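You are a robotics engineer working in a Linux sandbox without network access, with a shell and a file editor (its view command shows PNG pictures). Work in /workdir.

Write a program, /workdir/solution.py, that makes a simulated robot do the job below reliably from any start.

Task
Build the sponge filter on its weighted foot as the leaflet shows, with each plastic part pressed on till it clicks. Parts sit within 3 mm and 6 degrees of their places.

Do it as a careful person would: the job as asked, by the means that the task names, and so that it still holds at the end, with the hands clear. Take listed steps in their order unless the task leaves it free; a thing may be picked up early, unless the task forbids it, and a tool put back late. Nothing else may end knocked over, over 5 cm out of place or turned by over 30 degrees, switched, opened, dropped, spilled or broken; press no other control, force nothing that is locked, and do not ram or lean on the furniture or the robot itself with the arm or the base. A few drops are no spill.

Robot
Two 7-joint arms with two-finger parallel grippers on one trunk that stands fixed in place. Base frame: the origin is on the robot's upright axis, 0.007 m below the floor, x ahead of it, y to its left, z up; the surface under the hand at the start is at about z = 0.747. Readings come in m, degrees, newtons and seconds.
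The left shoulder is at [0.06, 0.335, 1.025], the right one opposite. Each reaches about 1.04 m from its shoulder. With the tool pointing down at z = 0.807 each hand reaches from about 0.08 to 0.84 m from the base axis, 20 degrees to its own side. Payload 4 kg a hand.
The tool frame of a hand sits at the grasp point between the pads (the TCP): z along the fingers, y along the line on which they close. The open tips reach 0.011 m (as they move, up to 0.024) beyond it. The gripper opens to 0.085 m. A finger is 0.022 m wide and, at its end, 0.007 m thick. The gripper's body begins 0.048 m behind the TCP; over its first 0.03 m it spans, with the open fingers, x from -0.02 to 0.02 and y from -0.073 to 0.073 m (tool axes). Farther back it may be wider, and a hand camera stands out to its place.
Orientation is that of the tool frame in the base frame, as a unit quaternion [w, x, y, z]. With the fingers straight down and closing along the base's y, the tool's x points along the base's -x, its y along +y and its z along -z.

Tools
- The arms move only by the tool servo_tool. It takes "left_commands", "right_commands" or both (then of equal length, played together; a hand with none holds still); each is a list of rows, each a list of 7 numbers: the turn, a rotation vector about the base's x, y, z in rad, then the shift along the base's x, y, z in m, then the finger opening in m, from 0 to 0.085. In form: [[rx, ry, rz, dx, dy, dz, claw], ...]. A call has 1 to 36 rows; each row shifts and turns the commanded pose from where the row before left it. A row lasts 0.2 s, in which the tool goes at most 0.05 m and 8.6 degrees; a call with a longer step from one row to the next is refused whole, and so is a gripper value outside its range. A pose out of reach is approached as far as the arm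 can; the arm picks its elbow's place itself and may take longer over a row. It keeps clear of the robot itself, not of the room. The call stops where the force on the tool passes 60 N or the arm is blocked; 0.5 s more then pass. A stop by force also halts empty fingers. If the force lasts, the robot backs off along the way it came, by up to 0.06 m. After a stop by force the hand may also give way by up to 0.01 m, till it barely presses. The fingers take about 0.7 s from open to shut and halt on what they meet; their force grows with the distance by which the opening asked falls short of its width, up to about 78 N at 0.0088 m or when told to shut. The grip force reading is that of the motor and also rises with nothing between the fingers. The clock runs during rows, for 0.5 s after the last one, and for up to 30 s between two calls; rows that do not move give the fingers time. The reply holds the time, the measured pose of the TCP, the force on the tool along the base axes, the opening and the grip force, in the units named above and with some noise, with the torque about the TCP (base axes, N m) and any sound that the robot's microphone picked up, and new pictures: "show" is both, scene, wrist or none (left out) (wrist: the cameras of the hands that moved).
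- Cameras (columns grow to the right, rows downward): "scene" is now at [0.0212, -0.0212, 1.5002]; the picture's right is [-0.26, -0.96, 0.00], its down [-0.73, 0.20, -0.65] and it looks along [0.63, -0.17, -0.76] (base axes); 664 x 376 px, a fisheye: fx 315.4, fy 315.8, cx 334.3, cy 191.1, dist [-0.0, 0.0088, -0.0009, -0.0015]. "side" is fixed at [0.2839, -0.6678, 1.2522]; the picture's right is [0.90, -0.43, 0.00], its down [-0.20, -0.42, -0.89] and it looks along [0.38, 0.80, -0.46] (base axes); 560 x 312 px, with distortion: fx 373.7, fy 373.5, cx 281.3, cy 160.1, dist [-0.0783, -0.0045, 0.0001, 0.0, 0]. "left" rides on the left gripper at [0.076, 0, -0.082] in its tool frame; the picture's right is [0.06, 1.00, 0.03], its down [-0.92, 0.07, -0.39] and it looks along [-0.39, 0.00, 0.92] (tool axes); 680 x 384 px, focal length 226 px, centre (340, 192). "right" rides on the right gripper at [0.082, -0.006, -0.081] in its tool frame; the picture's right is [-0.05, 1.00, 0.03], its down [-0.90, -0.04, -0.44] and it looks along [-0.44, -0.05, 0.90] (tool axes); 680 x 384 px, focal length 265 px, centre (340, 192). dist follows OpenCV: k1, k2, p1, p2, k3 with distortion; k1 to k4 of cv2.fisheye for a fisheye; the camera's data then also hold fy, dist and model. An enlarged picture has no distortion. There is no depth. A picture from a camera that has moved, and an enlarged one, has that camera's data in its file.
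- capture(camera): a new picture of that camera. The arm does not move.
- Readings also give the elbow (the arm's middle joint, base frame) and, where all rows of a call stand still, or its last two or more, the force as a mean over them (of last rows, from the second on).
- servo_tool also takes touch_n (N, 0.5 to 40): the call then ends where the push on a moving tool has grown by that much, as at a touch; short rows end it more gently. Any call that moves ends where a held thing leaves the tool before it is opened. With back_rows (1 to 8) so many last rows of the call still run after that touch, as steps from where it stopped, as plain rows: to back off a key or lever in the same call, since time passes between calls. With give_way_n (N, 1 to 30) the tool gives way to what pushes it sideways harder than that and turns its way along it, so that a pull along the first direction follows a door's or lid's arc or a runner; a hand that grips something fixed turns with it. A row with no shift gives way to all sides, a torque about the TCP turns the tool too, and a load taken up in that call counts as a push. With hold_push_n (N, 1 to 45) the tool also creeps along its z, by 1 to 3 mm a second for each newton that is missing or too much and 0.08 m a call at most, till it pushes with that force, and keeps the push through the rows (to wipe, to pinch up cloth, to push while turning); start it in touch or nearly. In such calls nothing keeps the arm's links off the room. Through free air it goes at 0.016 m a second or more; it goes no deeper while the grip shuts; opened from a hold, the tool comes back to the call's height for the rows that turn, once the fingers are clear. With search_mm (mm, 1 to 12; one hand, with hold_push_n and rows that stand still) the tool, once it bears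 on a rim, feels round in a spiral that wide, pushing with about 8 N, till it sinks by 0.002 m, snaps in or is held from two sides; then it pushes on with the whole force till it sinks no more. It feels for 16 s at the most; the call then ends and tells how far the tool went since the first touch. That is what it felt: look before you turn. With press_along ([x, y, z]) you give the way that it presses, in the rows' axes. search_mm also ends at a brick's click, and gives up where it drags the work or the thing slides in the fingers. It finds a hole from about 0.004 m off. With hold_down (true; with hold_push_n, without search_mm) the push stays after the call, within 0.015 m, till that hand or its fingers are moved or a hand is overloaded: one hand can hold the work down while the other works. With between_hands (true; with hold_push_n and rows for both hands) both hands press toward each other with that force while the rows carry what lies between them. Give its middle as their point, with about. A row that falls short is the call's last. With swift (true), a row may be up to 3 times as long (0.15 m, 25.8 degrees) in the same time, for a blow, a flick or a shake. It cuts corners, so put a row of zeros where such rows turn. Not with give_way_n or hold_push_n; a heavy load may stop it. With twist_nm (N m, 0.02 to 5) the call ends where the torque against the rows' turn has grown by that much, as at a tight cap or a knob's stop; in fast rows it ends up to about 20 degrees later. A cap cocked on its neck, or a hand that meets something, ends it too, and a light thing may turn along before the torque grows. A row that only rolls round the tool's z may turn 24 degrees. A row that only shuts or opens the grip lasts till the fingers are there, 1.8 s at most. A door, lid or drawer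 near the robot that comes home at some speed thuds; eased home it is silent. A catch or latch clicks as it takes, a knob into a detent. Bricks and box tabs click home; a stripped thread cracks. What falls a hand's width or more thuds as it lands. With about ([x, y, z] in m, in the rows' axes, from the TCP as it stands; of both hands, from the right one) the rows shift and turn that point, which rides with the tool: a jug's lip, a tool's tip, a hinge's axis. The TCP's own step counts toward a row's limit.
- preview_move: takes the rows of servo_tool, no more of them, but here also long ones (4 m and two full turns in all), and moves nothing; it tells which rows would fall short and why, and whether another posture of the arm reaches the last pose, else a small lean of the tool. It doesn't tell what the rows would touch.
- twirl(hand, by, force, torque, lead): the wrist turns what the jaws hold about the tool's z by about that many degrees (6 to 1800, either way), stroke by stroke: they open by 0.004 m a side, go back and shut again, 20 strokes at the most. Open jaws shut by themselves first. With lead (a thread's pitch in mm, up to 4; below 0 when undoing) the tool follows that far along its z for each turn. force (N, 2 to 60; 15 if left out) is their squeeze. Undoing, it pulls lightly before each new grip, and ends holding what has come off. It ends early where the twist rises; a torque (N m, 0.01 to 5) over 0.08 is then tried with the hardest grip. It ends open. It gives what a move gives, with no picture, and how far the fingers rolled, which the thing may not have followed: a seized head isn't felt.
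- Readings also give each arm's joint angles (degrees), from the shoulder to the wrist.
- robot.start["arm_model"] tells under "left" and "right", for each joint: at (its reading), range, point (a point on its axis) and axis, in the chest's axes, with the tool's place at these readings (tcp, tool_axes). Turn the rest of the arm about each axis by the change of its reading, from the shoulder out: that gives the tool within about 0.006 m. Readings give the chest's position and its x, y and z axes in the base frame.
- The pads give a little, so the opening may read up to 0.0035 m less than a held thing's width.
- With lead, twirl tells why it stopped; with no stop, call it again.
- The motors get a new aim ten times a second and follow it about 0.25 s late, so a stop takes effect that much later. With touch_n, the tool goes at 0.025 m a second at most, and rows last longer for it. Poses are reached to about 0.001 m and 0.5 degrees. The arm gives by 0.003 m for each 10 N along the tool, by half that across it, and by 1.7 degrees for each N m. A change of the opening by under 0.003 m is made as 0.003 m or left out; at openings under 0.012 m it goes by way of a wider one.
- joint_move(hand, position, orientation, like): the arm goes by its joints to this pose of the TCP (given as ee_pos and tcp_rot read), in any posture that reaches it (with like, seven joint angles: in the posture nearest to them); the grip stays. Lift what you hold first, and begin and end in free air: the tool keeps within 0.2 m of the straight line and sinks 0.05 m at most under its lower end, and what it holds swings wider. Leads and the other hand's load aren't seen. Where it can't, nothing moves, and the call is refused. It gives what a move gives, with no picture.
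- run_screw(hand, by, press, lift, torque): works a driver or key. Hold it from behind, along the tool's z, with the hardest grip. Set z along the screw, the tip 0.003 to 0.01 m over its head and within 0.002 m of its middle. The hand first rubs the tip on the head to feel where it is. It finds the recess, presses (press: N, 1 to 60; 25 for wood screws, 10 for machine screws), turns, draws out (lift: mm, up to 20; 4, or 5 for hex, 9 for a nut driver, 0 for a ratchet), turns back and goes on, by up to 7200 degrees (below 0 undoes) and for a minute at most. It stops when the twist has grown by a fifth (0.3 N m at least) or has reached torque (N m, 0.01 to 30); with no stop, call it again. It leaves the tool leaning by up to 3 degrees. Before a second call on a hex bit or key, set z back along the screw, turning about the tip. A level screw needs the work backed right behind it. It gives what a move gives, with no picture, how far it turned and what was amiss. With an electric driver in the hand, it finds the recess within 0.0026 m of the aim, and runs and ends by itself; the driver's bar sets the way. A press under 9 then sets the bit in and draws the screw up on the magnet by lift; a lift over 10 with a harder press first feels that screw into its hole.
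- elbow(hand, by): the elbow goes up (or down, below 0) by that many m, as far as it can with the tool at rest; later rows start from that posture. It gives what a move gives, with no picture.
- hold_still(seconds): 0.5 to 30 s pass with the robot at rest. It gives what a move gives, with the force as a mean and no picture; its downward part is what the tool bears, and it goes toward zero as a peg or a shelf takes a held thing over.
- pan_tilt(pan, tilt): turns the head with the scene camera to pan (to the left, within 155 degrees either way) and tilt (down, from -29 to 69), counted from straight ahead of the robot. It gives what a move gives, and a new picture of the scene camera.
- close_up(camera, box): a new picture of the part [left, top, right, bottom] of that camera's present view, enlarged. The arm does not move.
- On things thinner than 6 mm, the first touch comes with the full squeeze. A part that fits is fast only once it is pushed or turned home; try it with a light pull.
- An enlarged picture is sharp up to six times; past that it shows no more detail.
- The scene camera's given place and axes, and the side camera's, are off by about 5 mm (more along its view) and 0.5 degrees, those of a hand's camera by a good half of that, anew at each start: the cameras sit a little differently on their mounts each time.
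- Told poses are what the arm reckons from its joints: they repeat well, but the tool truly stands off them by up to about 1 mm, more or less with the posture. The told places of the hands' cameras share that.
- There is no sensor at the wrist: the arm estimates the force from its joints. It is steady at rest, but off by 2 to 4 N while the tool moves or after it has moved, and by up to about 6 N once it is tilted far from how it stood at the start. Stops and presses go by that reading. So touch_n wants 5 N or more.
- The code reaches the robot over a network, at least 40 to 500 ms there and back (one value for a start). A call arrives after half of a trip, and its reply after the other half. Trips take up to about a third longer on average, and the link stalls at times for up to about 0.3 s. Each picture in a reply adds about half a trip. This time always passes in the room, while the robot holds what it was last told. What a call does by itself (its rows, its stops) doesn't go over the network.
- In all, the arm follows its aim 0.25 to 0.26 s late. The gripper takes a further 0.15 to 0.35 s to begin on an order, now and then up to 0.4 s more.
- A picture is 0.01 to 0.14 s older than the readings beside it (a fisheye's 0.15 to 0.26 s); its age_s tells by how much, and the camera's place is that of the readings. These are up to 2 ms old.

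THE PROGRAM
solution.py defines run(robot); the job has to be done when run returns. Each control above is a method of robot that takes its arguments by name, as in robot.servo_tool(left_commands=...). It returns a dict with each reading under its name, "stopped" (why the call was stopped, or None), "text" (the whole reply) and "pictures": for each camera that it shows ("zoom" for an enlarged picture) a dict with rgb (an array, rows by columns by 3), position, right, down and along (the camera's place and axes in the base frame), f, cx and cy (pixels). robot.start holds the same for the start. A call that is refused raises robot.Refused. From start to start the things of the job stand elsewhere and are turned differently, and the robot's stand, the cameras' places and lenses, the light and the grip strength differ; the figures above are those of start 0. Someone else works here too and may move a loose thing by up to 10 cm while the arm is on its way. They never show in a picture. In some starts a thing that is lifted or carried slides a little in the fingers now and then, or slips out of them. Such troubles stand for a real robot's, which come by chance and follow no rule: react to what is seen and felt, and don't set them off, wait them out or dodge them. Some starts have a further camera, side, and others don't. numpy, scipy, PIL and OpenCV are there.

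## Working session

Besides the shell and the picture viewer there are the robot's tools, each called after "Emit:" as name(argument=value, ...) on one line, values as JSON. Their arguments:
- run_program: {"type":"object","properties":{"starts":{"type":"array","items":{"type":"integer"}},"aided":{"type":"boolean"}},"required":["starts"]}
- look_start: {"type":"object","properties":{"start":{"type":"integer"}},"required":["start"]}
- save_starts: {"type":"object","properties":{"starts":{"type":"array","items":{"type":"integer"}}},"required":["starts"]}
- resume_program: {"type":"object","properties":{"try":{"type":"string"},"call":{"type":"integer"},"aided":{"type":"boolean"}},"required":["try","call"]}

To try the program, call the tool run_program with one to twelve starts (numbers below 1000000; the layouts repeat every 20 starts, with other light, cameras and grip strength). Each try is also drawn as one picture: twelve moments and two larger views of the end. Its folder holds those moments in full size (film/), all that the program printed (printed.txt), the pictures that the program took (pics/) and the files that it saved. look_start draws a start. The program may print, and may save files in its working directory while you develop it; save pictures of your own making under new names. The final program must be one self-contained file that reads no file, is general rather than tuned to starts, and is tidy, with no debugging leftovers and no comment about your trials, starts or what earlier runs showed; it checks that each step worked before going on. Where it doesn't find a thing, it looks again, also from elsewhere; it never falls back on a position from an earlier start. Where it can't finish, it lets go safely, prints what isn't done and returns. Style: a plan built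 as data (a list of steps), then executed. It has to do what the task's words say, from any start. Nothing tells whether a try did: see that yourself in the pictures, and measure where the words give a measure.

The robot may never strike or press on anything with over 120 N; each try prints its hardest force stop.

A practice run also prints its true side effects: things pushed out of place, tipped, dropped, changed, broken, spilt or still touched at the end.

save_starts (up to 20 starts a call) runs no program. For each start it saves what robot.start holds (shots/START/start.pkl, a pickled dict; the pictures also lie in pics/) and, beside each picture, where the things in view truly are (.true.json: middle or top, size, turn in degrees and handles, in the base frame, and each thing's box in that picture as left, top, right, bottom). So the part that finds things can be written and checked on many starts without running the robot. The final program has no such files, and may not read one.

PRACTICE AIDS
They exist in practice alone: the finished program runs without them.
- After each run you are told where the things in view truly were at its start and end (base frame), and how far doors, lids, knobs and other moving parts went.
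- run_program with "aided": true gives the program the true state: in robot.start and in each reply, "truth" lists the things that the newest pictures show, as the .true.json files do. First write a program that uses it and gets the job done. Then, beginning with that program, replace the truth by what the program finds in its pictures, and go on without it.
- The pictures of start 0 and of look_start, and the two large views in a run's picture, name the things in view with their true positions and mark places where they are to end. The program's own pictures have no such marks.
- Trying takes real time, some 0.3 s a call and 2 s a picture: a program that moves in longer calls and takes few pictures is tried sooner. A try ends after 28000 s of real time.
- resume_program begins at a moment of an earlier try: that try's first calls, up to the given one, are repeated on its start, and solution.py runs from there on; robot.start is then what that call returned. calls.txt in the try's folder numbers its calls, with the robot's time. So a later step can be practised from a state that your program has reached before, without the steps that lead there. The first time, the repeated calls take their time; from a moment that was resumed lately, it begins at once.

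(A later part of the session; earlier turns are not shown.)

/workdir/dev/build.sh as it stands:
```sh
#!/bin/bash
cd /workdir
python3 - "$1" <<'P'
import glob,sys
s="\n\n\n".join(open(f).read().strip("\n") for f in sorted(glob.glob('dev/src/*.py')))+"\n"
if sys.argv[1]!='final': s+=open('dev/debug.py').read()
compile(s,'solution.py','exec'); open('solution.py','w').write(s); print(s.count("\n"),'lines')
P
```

Emit:
run_program(starts=[351,360,361,362,363,364,365,366,367,368,369,370])

```text
start 351: the program ran to its end; ended at 2108 s after 1122 calls; force stops 0; side effects: none; picture: runs/060_start351/film.png
truly, at the start (base frame, m): weighted filter foot middle [0.7, 0.037, 0.755], turned 158.0 degrees; ceramic ring middle [0.567, 0.151, 0.76], turned -55.0 degrees; coarse sponge middle [0.533, 0.249, 0.768], turned -67.0 degrees; fine sponge middle [0.66, 0.31, 0.763], turned 113.0 degrees; air stone middle [0.628, -0.198, 0.765], turned 0.0 degrees; slotted core middle [0.749, -0.269, 0.8], turned -77.0 degrees; sponge cap middle [0.794, -0.107, 0.762], turned 31.0 degrees; lift tube middle [0.764, -0.201, 0.76], turned -63.0 degrees; outlet spout middle [0.71, -0.308, 0.755], turned 19.0 degrees; air inlet middle [0.619, -0.135, 0.758], turned -146.0 degrees; tube board middle [0.697, -0.204, 0.749], turned -99.0 degrees; sponge board middle [0.64, 0.211, 0.745], turned -69.0 degrees; teal t-shirt middle [0.807, -0.464, 0.776], its own corners (two of the hem, then the upper outer ends) [[0.838, -0.521, 0.742], [0.785, -0.476, 0.742], [0.806, -0.358, 0.742], [0.843, -0.435, 0.742]], the middle of its top edge [0.826, -0.446, 0.818], 17% lying open
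truly, at the end (base frame, m): weighted filter foot middle [0.7, 0.036, 0.755], turned 158.0 degrees; ceramic ring middle [0.7, 0.035, 0.767], turned -36.0 degrees; coarse sponge middle [0.7, 0.035, 0.795], turned -73.0 degrees; fine sponge middle [0.7, 0.036, 0.827], turned -30.0 degrees; air stone middle [0.7, 0.036, 0.854], turned -8.0 degrees; slotted core middle [0.7, 0.036, 0.807], turned -40.0 degrees; sponge cap middle [0.7, 0.036, 0.863], turned 67.0 degrees; lift tube middle [0.7, 0.036, 0.902], turned -32.0 degrees; outlet spout middle [0.694, 0.031, 0.94], turned -136.0 degrees; air inlet middle [0.7, 0.036, 0.965], turned -142.0 degrees
The slotted core is home.
The ceramic ring is home.
The coarse sponge is home.
The fine sponge is home.
The air stone is home.
The sponge cap is home.
Setback: the lift tube is not in the fingers.
The lift tube is home.
The outlet spout does not click; the part under it is turned over.
The lift tube is home.
The outlet spout is home.
The air inlet is home.
The sponge filter is built.

start 360: the program ran to its end; ended at 2164 s after 1122 calls; force stops 0; side effects: none; picture: runs/060_start360/film.png
truly, at the start (base frame, m): weighted filter foot middle [0.699, 0.025, 0.761], turned 95.0 degrees; ceramic ring middle [0.561, 0.247, 0.766], turned -110.0 degrees; coarse sponge middle [0.662, 0.219, 0.774], turned -134.0 degrees; fine sponge middle [0.729, 0.312, 0.77], turned -41.0 degrees; air stone middle [0.606, -0.201, 0.771], turned 71.0 degrees; slotted core middle [0.719, -0.184, 0.806], turned -46.0 degrees; sponge cap middle [0.671, -0.136, 0.777], turned -17.0 degrees; lift tube middle [0.764, -0.148, 0.766], turned -18.0 degrees; outlet spout middle [0.626, -0.266, 0.761], turned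 -9.0 degrees; air inlet middle [0.653, -0.048, 0.755], turned 67.0 degrees; tube board middle [0.669, -0.159, 0.756], turned -80.0 degrees; sponge board middle [0.662, 0.268, 0.752], turned -83.0 degrees
truly, at the end (base frame, m): weighted filter foot middle [0.693, 0.022, 0.761], turned 94.0 degrees; ceramic ring middle [0.693, 0.021, 0.773], turned -17.0 degrees; coarse sponge middle [0.694, 0.022, 0.801], turned -124.0 degrees; fine sponge middle [0.694, 0.022, 0.833], turned -80.0 degrees; air stone middle [0.693, 0.021, 0.86], turned 60.0 degrees; slotted core middle [0.693, 0.022, 0.813], turned -14.0 degrees; sponge cap middle [0.693, 0.022, 0.869], turned 4.0 degrees; lift tube middle [0.693, 0.022, 0.908], turned -106.0 degrees; outlet spout middle [0.689, 0.027, 0.947], turned 131.0 degrees; air inlet middle [0.693, 0.022, 0.972], turned 93.0 degrees
The slotted core is home.
Setback: the ceramic ring sits badly in the fingers.
The ceramic ring is home.
The coarse sponge is home.
The fine sponge is home.
The air stone is home.
The sponge cap is home.
The lift tube is home.
Setback: the outlet spout sat askew on the filter.
The outlet spout is home.
The air inlet is home.
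The sponge filter is built.

start 361: the program ran to its end; ended at 1705 s after 1053 calls; force stops 0; side effects: none; picture: runs/060_start361/film.png
truly, at the start (base frame, m): weighted filter foot middle [0.638, 0.108, 0.746], turned 178.0 degrees; ceramic ring middle [0.517, 0.356, 0.751], turned -98.0 degrees; coarse sponge middle [0.648, 0.21, 0.756], turned 79.0 degrees; fine sponge middle [0.693, 0.372, 0.755], turned 58.0 degrees; air stone middle [0.603, -0.132, 0.756], turned -100.0 degrees; slotted core middle [0.682, -0.173, 0.791], turned -91.0 degrees; sponge cap middle [0.526, -0.071, 0.762], turned 108.0 degrees; lift tube middle [0.591, -0.204, 0.75], turned 22.0 degrees; outlet spout middle [0.641, -0.199, 0.753], turned -15.0 degrees; air inlet middle [0.72, -0.051, 0.749], turned 46.0 degrees; tube board middle [0.629, -0.126, 0.74], turned -88.0 degrees; teal t-shirt middle [0.709, -0.414, 0.767], its own corners (two of the hem, then the upper outer ends) [[0.734, -0.474, 0.733], [0.686, -0.423, 0.733], [0.719, -0.308, 0.733], [0.748, -0.389, 0.733]], the middle of its top edge [0.73, -0.398, 0.808], 17% lying open; sponge board middle [0.592, 0.314, 0.736], turned -99.0 degrees
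truly, at the end (base frame, m): weighted filter foot middle [0.638, 0.108, 0.746], turned 178.0 degrees; ceramic ring middle [0.638, 0.108, 0.758], turned -108.0 degrees; coarse sponge middle [0.638, 0.108, 0.786], turned 126.0 degrees; fine sponge middle [0.638, 0.108, 0.818], turned 37.0 degrees; air stone middle [0.639, 0.108, 0.845], turned -93.0 degrees; slotted core middle [0.638, 0.108, 0.798], turned -94.0 degrees; sponge cap middle [0.638, 0.108, 0.854], turned 131.0 degrees; lift tube middle [0.638, 0.108, 0.893], turned 35.0 degrees; outlet spout middle [0.643, 0.113, 0.931], turned 50.0 degrees; air inlet middle [0.638, 0.108, 0.956], turned 117.0 degrees; sponge board middle [0.592, 0.314, 0.736], turned -99.0 degrees; teal t-shirt middle [0.709, -0.414, 0.767], its own corners (two of the hem, then the upper outer ends) [[0.734, -0.474, 0.733], [0.686, -0.423, 0.733], [0.719, -0.308, 0.733], [0.748, -0.389, 0.733]], the middle of its top edge [0.73, -0.398, 0.808], 17% lying open
The slotted core is home.
The ceramic ring is home.
The coarse sponge is home.
The fine sponge is home.
The air stone is home.
The sponge cap is home.
The lift tube is home.
The outlet spout does not click; the part under it is turned over.
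The lift tube is home.
The outlet spout is home.
The air inlet is home.
The sponge filter is built.

start 362: the program ran to its end; ended at 1349 s after 806 calls; force stops 0; side effects: none; picture: runs/060_start362/film.png
truly, at the start (base frame, m): weighted filter foot middle [0.682, 0.106, 0.748], turned -105.0 degrees; ceramic ring middle [0.718, 0.389, 0.753], turned -169.0 degrees; coarse sponge middle [0.587, 0.288, 0.761], turned -103.0 degrees; fine sponge middle [0.735, 0.295, 0.757], turned 86.0 degrees; air stone middle [0.574, -0.112, 0.758], turned -45.0 degrees; slotted core middle [0.729, -0.07, 0.793], turned 116.0 degrees; sponge cap middle [0.673, -0.118, 0.764], turned -39.0 degrees; lift tube middle [0.77, 0.011, 0.752], turned -89.0 degrees; outlet spout middle [0.601, 0.021, 0.755], turned -90.0 degrees; air inlet middle [0.6, -0.069, 0.751], turned -157.0 degrees; tube board middle [0.672, -0.047, 0.742], turned -93.0 degrees; sponge board middle [0.638, 0.361, 0.738], turned -96.0 degrees
truly, at the end (base frame, m): weighted filter foot middle [0.675, 0.11, 0.748], turned -105.0 degrees; ceramic ring middle [0.674, 0.111, 0.76], turned 152.0 degrees; coarse sponge middle [0.675, 0.11, 0.788], turned -101.0 degrees; fine sponge middle [0.675, 0.11, 0.82], turned 90.0 degrees; air stone middle [0.674, 0.11, 0.847], turned -42.0 degrees; slotted core middle [0.675, 0.11, 0.8], turned 138.0 degrees; sponge cap middle [0.675, 0.11, 0.856], turned -31.0 degrees; lift tube middle [0.675, 0.11, 0.895], turned 125.0 degrees; outlet spout middle [0.67, 0.116, 0.933], turned 130.0 degrees; air inlet middle [0.675, 0.11, 0.958], turned -142.0 degrees; sponge board middle [0.638, 0.361, 0.738], turned -96.0 degrees
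The slotted core is home.
The ceramic ring is home.
The coarse sponge is home.
The fine sponge is home.
The air stone is home.
The sponge cap is home.
The lift tube is home.
The outlet spout is home.
The air inlet is home.
The sponge filter is built.

start 363: the program ran to its end; ended at 1457 s after 820 calls; force stops 0; side effects: none; picture: runs/060_start363/film.png
truly, at the start (base frame, m): weighted filter foot middle [0.64, 0.048, 0.755], turned -63.0 degrees; ceramic ring middle [0.602, 0.332, 0.76], turned 56.0 degrees; coarse sponge middle [0.798, 0.229, 0.768], turned -42.0 degrees; fine sponge middle [0.668, 0.274, 0.764], turned 89.0 degrees; air stone middle [0.621, -0.06, 0.765], turned -26.0 degrees; slotted core middle [0.715, -0.168, 0.8], turned -81.0 degrees; sponge cap middle [0.674, -0.086, 0.771], turned -67.0 degrees; lift tube middle [0.585, -0.234, 0.751], turned -60.0 degrees; outlet spout middle [0.592, -0.111, 0.762], turned 139.0 degrees; air inlet middle [0.776, -0.088, 0.749], turned -115.0 degrees; sponge board middle [0.696, 0.277, 0.746], turned -85.0 degrees; tube board middle [0.638, -0.133, 0.75], turned -97.0 degrees; teal t-shirt middle [0.729, -0.433, 0.776], its own corners (two of the hem, then the upper outer ends) [[0.75, -0.494, 0.743], [0.706, -0.441, 0.743], [0.745, -0.328, 0.743], [0.769, -0.411, 0.742]], the middle of its top edge [0.751, -0.418, 0.818], 17% lying open
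truly, at the end (base frame, m): weighted filter foot middle [0.64, 0.048, 0.755], turned -63.0 degrees; ceramic ring middle [0.64, 0.048, 0.767], turned 82.0 degrees; coarse sponge middle [0.641, 0.049, 0.795], turned -24.0 degrees; fine sponge middle [0.641, 0.049, 0.827], turned 66.0 degrees; air stone middle [0.64, 0.047, 0.854], turned -37.0 degrees; slotted core middle [0.64, 0.048, 0.807], turned -52.0 degrees; sponge cap middle [0.64, 0.048, 0.863], turned -119.0 degrees; lift tube middle [0.64, 0.048, 0.903], turned -130.0 degrees; outlet spout middle [0.637, 0.054, 0.941], turned 120.0 degrees; air inlet middle [0.64, 0.048, 0.966], turned -140.0 degrees
The slotted core is home.
The ceramic ring is home.
The coarse sponge is home.
The fine sponge is home.
The air stone is home.
The sponge cap is home.
The lift tube is home.
The outlet spout is home.
The air inlet is home.
The sponge filter is built.

start 364: the program ran to its end; ended at 1469 s after 814 calls; force stops 0; side effects: none; picture: runs/060_start364/film.png
truly, at the start (base frame, m): weighted filter foot middle [0.735, -0.23, 0.756], turned -132.0 degrees; ceramic ring middle [0.725, -0.108, 0.757], turned -152.0 degrees; coarse sponge middle [0.878, 0.041, 0.769], turned 111.0 degrees; fine sponge middle [0.679, 0.05, 0.763], turned -145.0 degrees; air stone middle [0.557, -0.513, 0.766], turned 72.0 degrees; slotted core middle [0.71, -0.509, 0.801], turned 107.0 degrees; sponge cap middle [0.709, -0.422, 0.772], turned 98.0 degrees; lift tube middle [0.611, -0.416, 0.761], turned -39.0 degrees; outlet spout middle [0.667, -0.538, 0.763], turned -175.0 degrees; air inlet middle [0.636, -0.348, 0.75], turned -11.0 degrees; tube board middle [0.672, -0.466, 0.75],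 turned -103.0 degrees; sponge board middle [0.788, -0.014, 0.746], turned -93.0 degrees; teal t-shirt middle [0.673, -0.742, 0.777], its own corners (two of the hem, then the upper outer ends) [[0.682, -0.806, 0.743], [0.649, -0.745, 0.743], [0.711, -0.642, 0.743], [0.717, -0.728, 0.743]], the middle of its top edge [0.698, -0.732, 0.818], 17% lying open
truly, at the end (base frame, m): weighted filter foot middle [0.735, -0.231, 0.756], turned -132.0 degrees; ceramic ring middle [0.735, -0.231, 0.768], turned -176.0 degrees; coarse sponge middle [0.735, -0.23, 0.796], turned 89.0 degrees; fine sponge middle [0.735, -0.23, 0.828], turned -175.0 degrees; air stone middle [0.734, -0.231, 0.855], turned 70.0 degrees; slotted core middle [0.735, -0.231, 0.808], turned 171.0 degrees; sponge cap middle [0.735, -0.231, 0.864], turned 161.0 degrees; lift tube middle [0.735, -0.231, 0.903], turned -115.0 degrees; outlet spout middle [0.73, -0.226, 0.941], turned 140.0 degrees; air inlet middle [0.735, -0.231, 0.966], turned -129.0 degrees; tube board middle [0.672, -0.466, 0.75], turned -103.0 degrees
The slotted core is home.
The ceramic ring is home.
The coarse sponge is home.
The fine sponge is home.
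The air stone is home.
The sponge cap is home.
The lift tube is home.
The outlet spout is home.
The air inlet is home.
The sponge filter is built.

start 365: the program ran to its end; ended at 1969 s after 1080 calls; force stops 0; side effects: none; picture: runs/060_start365/film.png
truly, at the start (base frame, m): weighted filter foot middle [0.676, -0.086, 0.747], turned 21.0 degrees; ceramic ring middle [0.628, 0.18, 0.752], turned 38.0 degrees; coarse sponge middle [0.857, 0.219, 0.76], turned -74.0 degrees; fine sponge middle [0.724, 0.161, 0.756], turned 2.0 degrees; air stone middle [0.736, -0.353, 0.748], turned -155.0 degrees; slotted core middle [0.744, -0.265, 0.792], turned 29.0 degrees; sponge cap middle [0.606, -0.311, 0.763], turned 54.0 degrees; lift tube middle [0.753, -0.179, 0.752], turned -173.0 degrees; outlet spout middle [0.676, -0.262, 0.754], turned 120.0 degrees; air inlet middle [0.577, -0.151, 0.741], turned -109.0 degrees; tube board middle [0.659, -0.247, 0.741], turned -85.0 degrees; teal t-shirt middle [0.687, -0.538, 0.768], its own corners (two of the hem, then the upper outer ends) [[0.7, -0.602, 0.734], [0.663, -0.543, 0.734], [0.719, -0.437, 0.734], [0.731, -0.522, 0.734]], the middle of its top edge [0.712, -0.527, 0.809], 17% lying open; sponge board middle [0.75, 0.194, 0.737], turned -116.0 degrees
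truly, at the end (base frame, m): weighted filter foot middle [0.676, -0.085, 0.747], turned 21.0 degrees; ceramic ring middle [0.675, -0.085, 0.759], turned -15.0 degrees; coarse sponge middle [0.675, -0.085, 0.787], turned -109.0 degrees; fine sponge middle [0.676, -0.085, 0.819], turned -18.0 degrees; air stone middle [0.677, -0.085, 0.846], turned -112.0 degrees; slotted core middle [0.676, -0.085, 0.799], turned 66.0 degrees; sponge cap middle [0.676, -0.085, 0.855], turned 56.0 degrees; lift tube middle [0.676, -0.085, 0.894], turned -125.0 degrees; outlet spout middle [0.678, -0.079, 0.932], turned 69.0 degrees; air inlet middle [0.676, -0.085, 0.957], turned 150.0 degrees; teal t-shirt middle [0.687, -0.538, 0.768], its own corners (two of the hem, then the upper outer ends) [[0.7, -0.602, 0.734], [0.663, -0.543, 0.734], [0.719, -0.437, 0.734], [0.731, -0.522, 0.734]], the middle of its top edge [0.712, -0.527, 0.809], 17% lying open
The slotted core is home.
The ceramic ring is home.
The coarse sponge is home.
The fine sponge is home.
The air stone is home.
The sponge cap is home.
The lift tube is home.
The outlet spout does not click; the part under it is turned over.
The lift tube is home.
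The outlet spout is home.
The air inlet is home.
The sponge filter is built.

start 366: the program ran to its end; ended at 2176 s after 1266 calls; force stops 0; side effects: none; picture: runs/060_start366/film.png
truly, at the start (base frame, m): weighted filter foot middle [0.724, -0.208, 0.758], turned -114.0 degrees; ceramic ring middle [0.748, 0.049, 0.763], turned 49.0 degrees; coarse sponge middle [0.818, -0.08, 0.771], turned -135.0 degrees; fine sponge middle [0.661, -0.044, 0.767], turned 58.0 degrees; air stone middle [0.556, -0.462, 0.768], turned 84.0 degrees; slotted core middle [0.672, -0.489, 0.803], turned -78.0 degrees; sponge cap middle [0.588, -0.385, 0.774], turned 100.0 degrees; lift tube middle [0.715, -0.361, 0.754], turned 34.0 degrees; outlet spout middle [0.702, -0.557, 0.756], turned -127.0 degrees; air inlet middle [0.615, -0.469, 0.761], turned -155.0 degrees; tube board middle [0.604, -0.429, 0.753], turned -117.0 degrees; sponge board middle [0.725, -0.016, 0.749], turned -97.0 degrees; teal t-shirt middle [0.668, -0.729, 0.779], its own corners (two of the hem, then the upper outer ends) [[0.68, -0.793, 0.746], [0.644, -0.733, 0.746], [0.7, -0.628, 0.746], [0.711, -0.713, 0.745]], the middle of its top edge [0.692, -0.718, 0.821], 17% lying open
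truly, at the end (base frame, m): weighted filter foot middle [0.725, -0.207, 0.758], turned -114.0 degrees; ceramic ring middle [0.725, -0.207, 0.77], turned 28.0 degrees; coarse sponge middle [0.724, -0.207, 0.798], turned -144.0 degrees; fine sponge middle [0.725, -0.207, 0.83], turned 49.0 degrees; air stone middle [0.724, -0.206, 0.858], turned 66.0 degrees; slotted core middle [0.725, -0.207, 0.811], turned -34.0 degrees; sponge cap middle [0.725, -0.207, 0.867], turned 117.0 degrees; lift tube middle [0.725, -0.207, 0.906], turned 144.0 degrees; outlet spout middle [0.72, -0.202, 0.944], turned 136.0 degrees; air inlet middle [0.725, -0.207, 0.969], turned -117.0 degrees; tube board middle [0.604, -0.429, 0.753], turned -117.0 degrees
The slotted core is home.
The ceramic ring is home.
The coarse sponge is home.
The fine sponge is home.
The air stone is home.
The sponge cap is home.
The lift tube is home.
Setback: the outlet spout is not in the fingers.
The outlet spout does not click; the part under it is turned over.
The lift tube is home.
The outlet spout is home.
The air inlet is home.
The sponge filter is built.

start 367: the program ran to its end; ended at 1293 s after 804 calls; force stops 0; side effects: none; picture: runs/060_start367/film.png
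truly, at the start (base frame, m): weighted filter foot middle [0.701, 0.167, 0.757], turned -73.0 degrees; ceramic ring middle [0.533, 0.342, 0.762], turned -147.0 degrees; coarse sponge middle [0.642, 0.369, 0.77], turned 116.0 degrees; fine sponge middle [0.709, 0.424, 0.766], turned 85.0 degrees; air stone middle [0.663, 0.043, 0.758], turned 51.0 degrees; slotted core middle [0.754, -0.102, 0.802], turned 97.0 degrees; sponge cap middle [0.587, -0.002, 0.773], turned -98.0 degrees; lift tube middle [0.847, -0.035, 0.753], turned -36.0 degrees; outlet spout middle [0.691, -0.155, 0.761], turned -130.0 degrees; air inlet middle [0.675, -0.094, 0.76], turned -158.0 degrees; tube board middle [0.674, -0.07, 0.752], turned -95.0 degrees; sponge board middle [0.623, 0.388, 0.748], turned -94.0 degrees; teal t-shirt middle [0.794, -0.325, 0.778], its own corners (two of the hem, then the upper outer ends) [[0.825, -0.382, 0.744], [0.773, -0.337, 0.744], [0.794, -0.219, 0.744], [0.831, -0.297, 0.744]], the middle of its top edge [0.814, -0.307, 0.82], 17% lying open
truly, at the end (base frame, m): weighted filter foot middle [0.7, 0.167, 0.757], turned -73.0 degrees; ceramic ring middle [0.7, 0.167, 0.769], turned -159.0 degrees; coarse sponge middle [0.7, 0.167, 0.797], turned 112.0 degrees; fine sponge middle [0.701, 0.167, 0.829], turned 45.0 degrees; air stone middle [0.7, 0.167, 0.856], turned 57.0 degrees; slotted core middle [0.7, 0.167, 0.809], turned 119.0 degrees; sponge cap middle [0.7, 0.167, 0.865], turned -89.0 degrees; lift tube middle [0.7, 0.167, 0.904], turned -145.0 degrees; outlet spout middle [0.698, 0.174, 0.942], turned 110.0 degrees; air inlet middle [0.7, 0.167, 0.968], turned -116.0 degrees; sponge board middle [0.623, 0.388, 0.748], turned -94.0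 degrees
The slotted core is home.
The ceramic ring is home.
The coarse sponge is home.
The fine sponge is home.
The air stone is home.
The sponge cap is home.
The lift tube is home.
The outlet spout is home.
The air inlet is home.
The sponge filter is built.

start 368: the program ran to its end; ended at 926 s after 483 calls; force stops 0; side effects: none; picture: runs/060_start368/film.png
truly, at the start (base frame, m): weighted filter foot middle [0.67, 0.053, 0.753], turned -139.0 degrees; ceramic ring middle [0.716, 0.225, 0.755], turned 56.0 degrees; coarse sponge middle [0.771, 0.339, 0.766], turned 177.0 degrees; fine sponge middle [0.607, 0.361, 0.762], turned 67.0 degrees; air stone middle [0.71, -0.198, 0.763], turned -108.0 degrees; slotted core middle [0.824, -0.151, 0.798], turned -42.0 degrees; sponge cap middle [0.633, -0.053, 0.76], turned 87.0 degrees; lift tube middle [0.741, -0.079, 0.758], turned -54.0 degrees; outlet spout middle [0.791, -0.213, 0.757], turned -34.0 degrees; air inlet middle [0.69, -0.168, 0.756], turned -45.0 degrees; sponge board middle [0.68, 0.32, 0.744], turned -91.0 degrees; tube board middle [0.743, -0.145, 0.748], turned -64.0 degrees
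truly, at the end (base frame, m): weighted filter foot middle [0.606, 0.044, 0.753], turned -137.0 degrees; ceramic ring middle [0.716, 0.225, 0.755], turned 56.0 degrees; coarse sponge middle [0.771, 0.339, 0.766], turned 177.0 degrees; fine sponge middle [0.607, 0.361, 0.762], turned 67.0 degrees; air stone middle [0.71, -0.198, 0.763], turned -108.0 degrees; slotted core middle [0.606, 0.044, 0.805], turned -12.0 degrees; sponge cap middle [0.633, -0.053, 0.76], turned 87.0 degrees; lift tube middle [0.742, -0.081, 0.758], turned -55.0 degrees; outlet spout middle [0.791, -0.213, 0.757], turned -34.0 degrees; air inlet middle [0.69, -0.17, 0.756], turned -100.0 degrees
The slotted core is home.
Setback: the ceramic ring is not to be found.
Setback: the ceramic ring is not to be found.
Setback: the ceramic ring is not to be found.
Setback: the ceramic ring is not to be found.
Setback: the ceramic ring is not to be found.
Setback: the ceramic ring is not to be found.
Setback: the ceramic ring is not to be found.
Setback: the ceramic ring is not to be found.
Stopped, as the ceramic ring is not to be found. Not done: ceramic ring, coarse sponge, fine sponge, air stone, sponge cap, lift tube, outlet spout, air inlet.

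start 369: the program ran to its end; ended at 1567 s after 863 calls; force stops 0; side effects: none; picture: runs/060_start369/film.png
truly, at the start (base frame, m): weighted filter foot middle [0.612, 0.08, 0.756], turned 140.0 degrees; ceramic ring middle [0.759, 0.331, 0.761], turned 63.0 degrees; coarse sponge middle [0.724, 0.252, 0.769], turned 119.0 degrees; fine sponge middle [0.64, 0.359, 0.765], turned 30.0 degrees; air stone middle [0.715, -0.14, 0.766], turned 26.0 degrees; slotted core middle [0.684, -0.184, 0.801], turned 162.0 degrees; sponge cap middle [0.677, -0.056, 0.772], turned 115.0 degrees; lift tube middle [0.756, -0.115, 0.752], turned 36.0 degrees; outlet spout middle [0.541, -0.138, 0.763], turned -11.0 degrees; air inlet middle [0.538, -0.23, 0.759], turned -78.0 degrees; tube board middle [0.624, -0.143, 0.75], turned -78.0 degrees; sponge board middle [0.652, 0.305, 0.746], turned -121.0 degrees; teal t-shirt middle [0.725, -0.418, 0.777], its own corners (two of the hem, then the upper outer ends) [[0.751, -0.478, 0.743], [0.703, -0.428, 0.743], [0.735, -0.312, 0.743], [0.764, -0.393, 0.743]], the middle of its top edge [0.747, -0.402, 0.819], 17% lying open
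truly, at the end (base frame, m): weighted filter foot middle [0.612, 0.08, 0.756], turned 140.0 degrees; ceramic ring middle [0.613, 0.08, 0.768], turned 94.0 degrees; coarse sponge middle [0.612, 0.08, 0.796], turned 84.0 degrees; fine sponge middle [0.612, 0.08, 0.828], turned 9.0 degrees; air stone middle [0.613, 0.08, 0.855], turned 44.0 degrees; slotted core middle [0.612, 0.08, 0.808], turned 153.0 degrees; sponge cap middle [0.612, 0.08, 0.864], turned 143.0 degrees; lift tube middle [0.612, 0.08, 0.903], turned 149.0 degrees; outlet spout middle [0.619, 0.083, 0.941], turned 19.0 degrees; air inlet middle [0.612, 0.08, 0.966], turned -118.0 degrees; sponge board middle [0.652, 0.305, 0.746], turned -121.0 degrees
The slotted core is home.
The ceramic ring is home.
The coarse sponge is home.
Setback: the fine sponge is not in the fingers.
The fine sponge is home.
The air stone is home.
The sponge cap is home.
The lift tube is home.
The outlet spout is home.
The air inlet is home.
The sponge filter is built.

start 370: the program ran to its end; ended at 1750 s after 1043 calls; force stops 0; side effects: none; picture: runs/060_start370/film.png
truly, at the start (base frame, m): weighted filter foot middle [0.694, -0.051, 0.757], turned 26.0 degrees; ceramic ring middle [0.699, 0.08, 0.762], turned 15.0 degrees; coarse sponge middle [0.754, 0.188, 0.761], turned -7.0 degrees; fine sponge middle [0.537, 0.137, 0.766], turned 97.0 degrees; air stone middle [0.683, -0.384, 0.767], turned 91.0 degrees; slotted core middle [0.648, -0.354, 0.802], turned 167.0 degrees; sponge cap middle [0.598, -0.308, 0.773], turned 47.0 degrees; lift tube middle [0.717, -0.211, 0.753], turned 149.0 degrees; outlet spout middle [0.489, -0.338, 0.763], turned 167.0 degrees; air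 inlet middle [0.529, -0.313, 0.76], turned 44.0 degrees; sponge board middle [0.616, 0.162, 0.747], turned -95.0 degrees; tube board middle [0.606, -0.307, 0.751], turned -112.0 degrees
truly, at the end (base frame, m): weighted filter foot middle [0.694, -0.051, 0.757], turned 26.0 degrees; ceramic ring middle [0.694, -0.052, 0.769], turned 26.0 degrees; coarse sponge middle [0.694, -0.051, 0.797], turned -29.0 degrees; fine sponge middle [0.694, -0.051, 0.829], turned 93.0 degrees; air stone middle [0.694, -0.051, 0.856], turned 137.0 degrees; slotted core middle [0.694, -0.051, 0.809], turned 174.0 degrees; sponge cap middle [0.694, -0.051, 0.865], turned 80.0 degrees; lift tube middle [0.694, -0.051, 0.904], turned -140.0 degrees; outlet spout middle [0.697, -0.044, 0.942], turned 70.0 degrees; air inlet middle [0.694, -0.051, 0.967], turned -117.0 degrees; tube board middle [0.606, -0.307, 0.751], turned -112.0 degrees; teal t-shirt middle [0.684, -0.578, 0.778], its own corners (two of the hem, then the upper outer ends) [[0.707, -0.638, 0.744], [0.661, -0.586, 0.744], [0.699, -0.472, 0.744], [0.724, -0.555, 0.744]], the middle of its top edge [0.706, -0.563, 0.819], 17% lying open
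The slotted core is home.
The ceramic ring is home.
The coarse sponge is home.
The fine sponge is home.
The air stone is home.
The sponge cap is home.
The lift tube is home.
The outlet spout does not click; the part under it is turned over.
The lift tube is home.
The outlet spout is home.
The air inlet is home.
The sponge filter is built.
```

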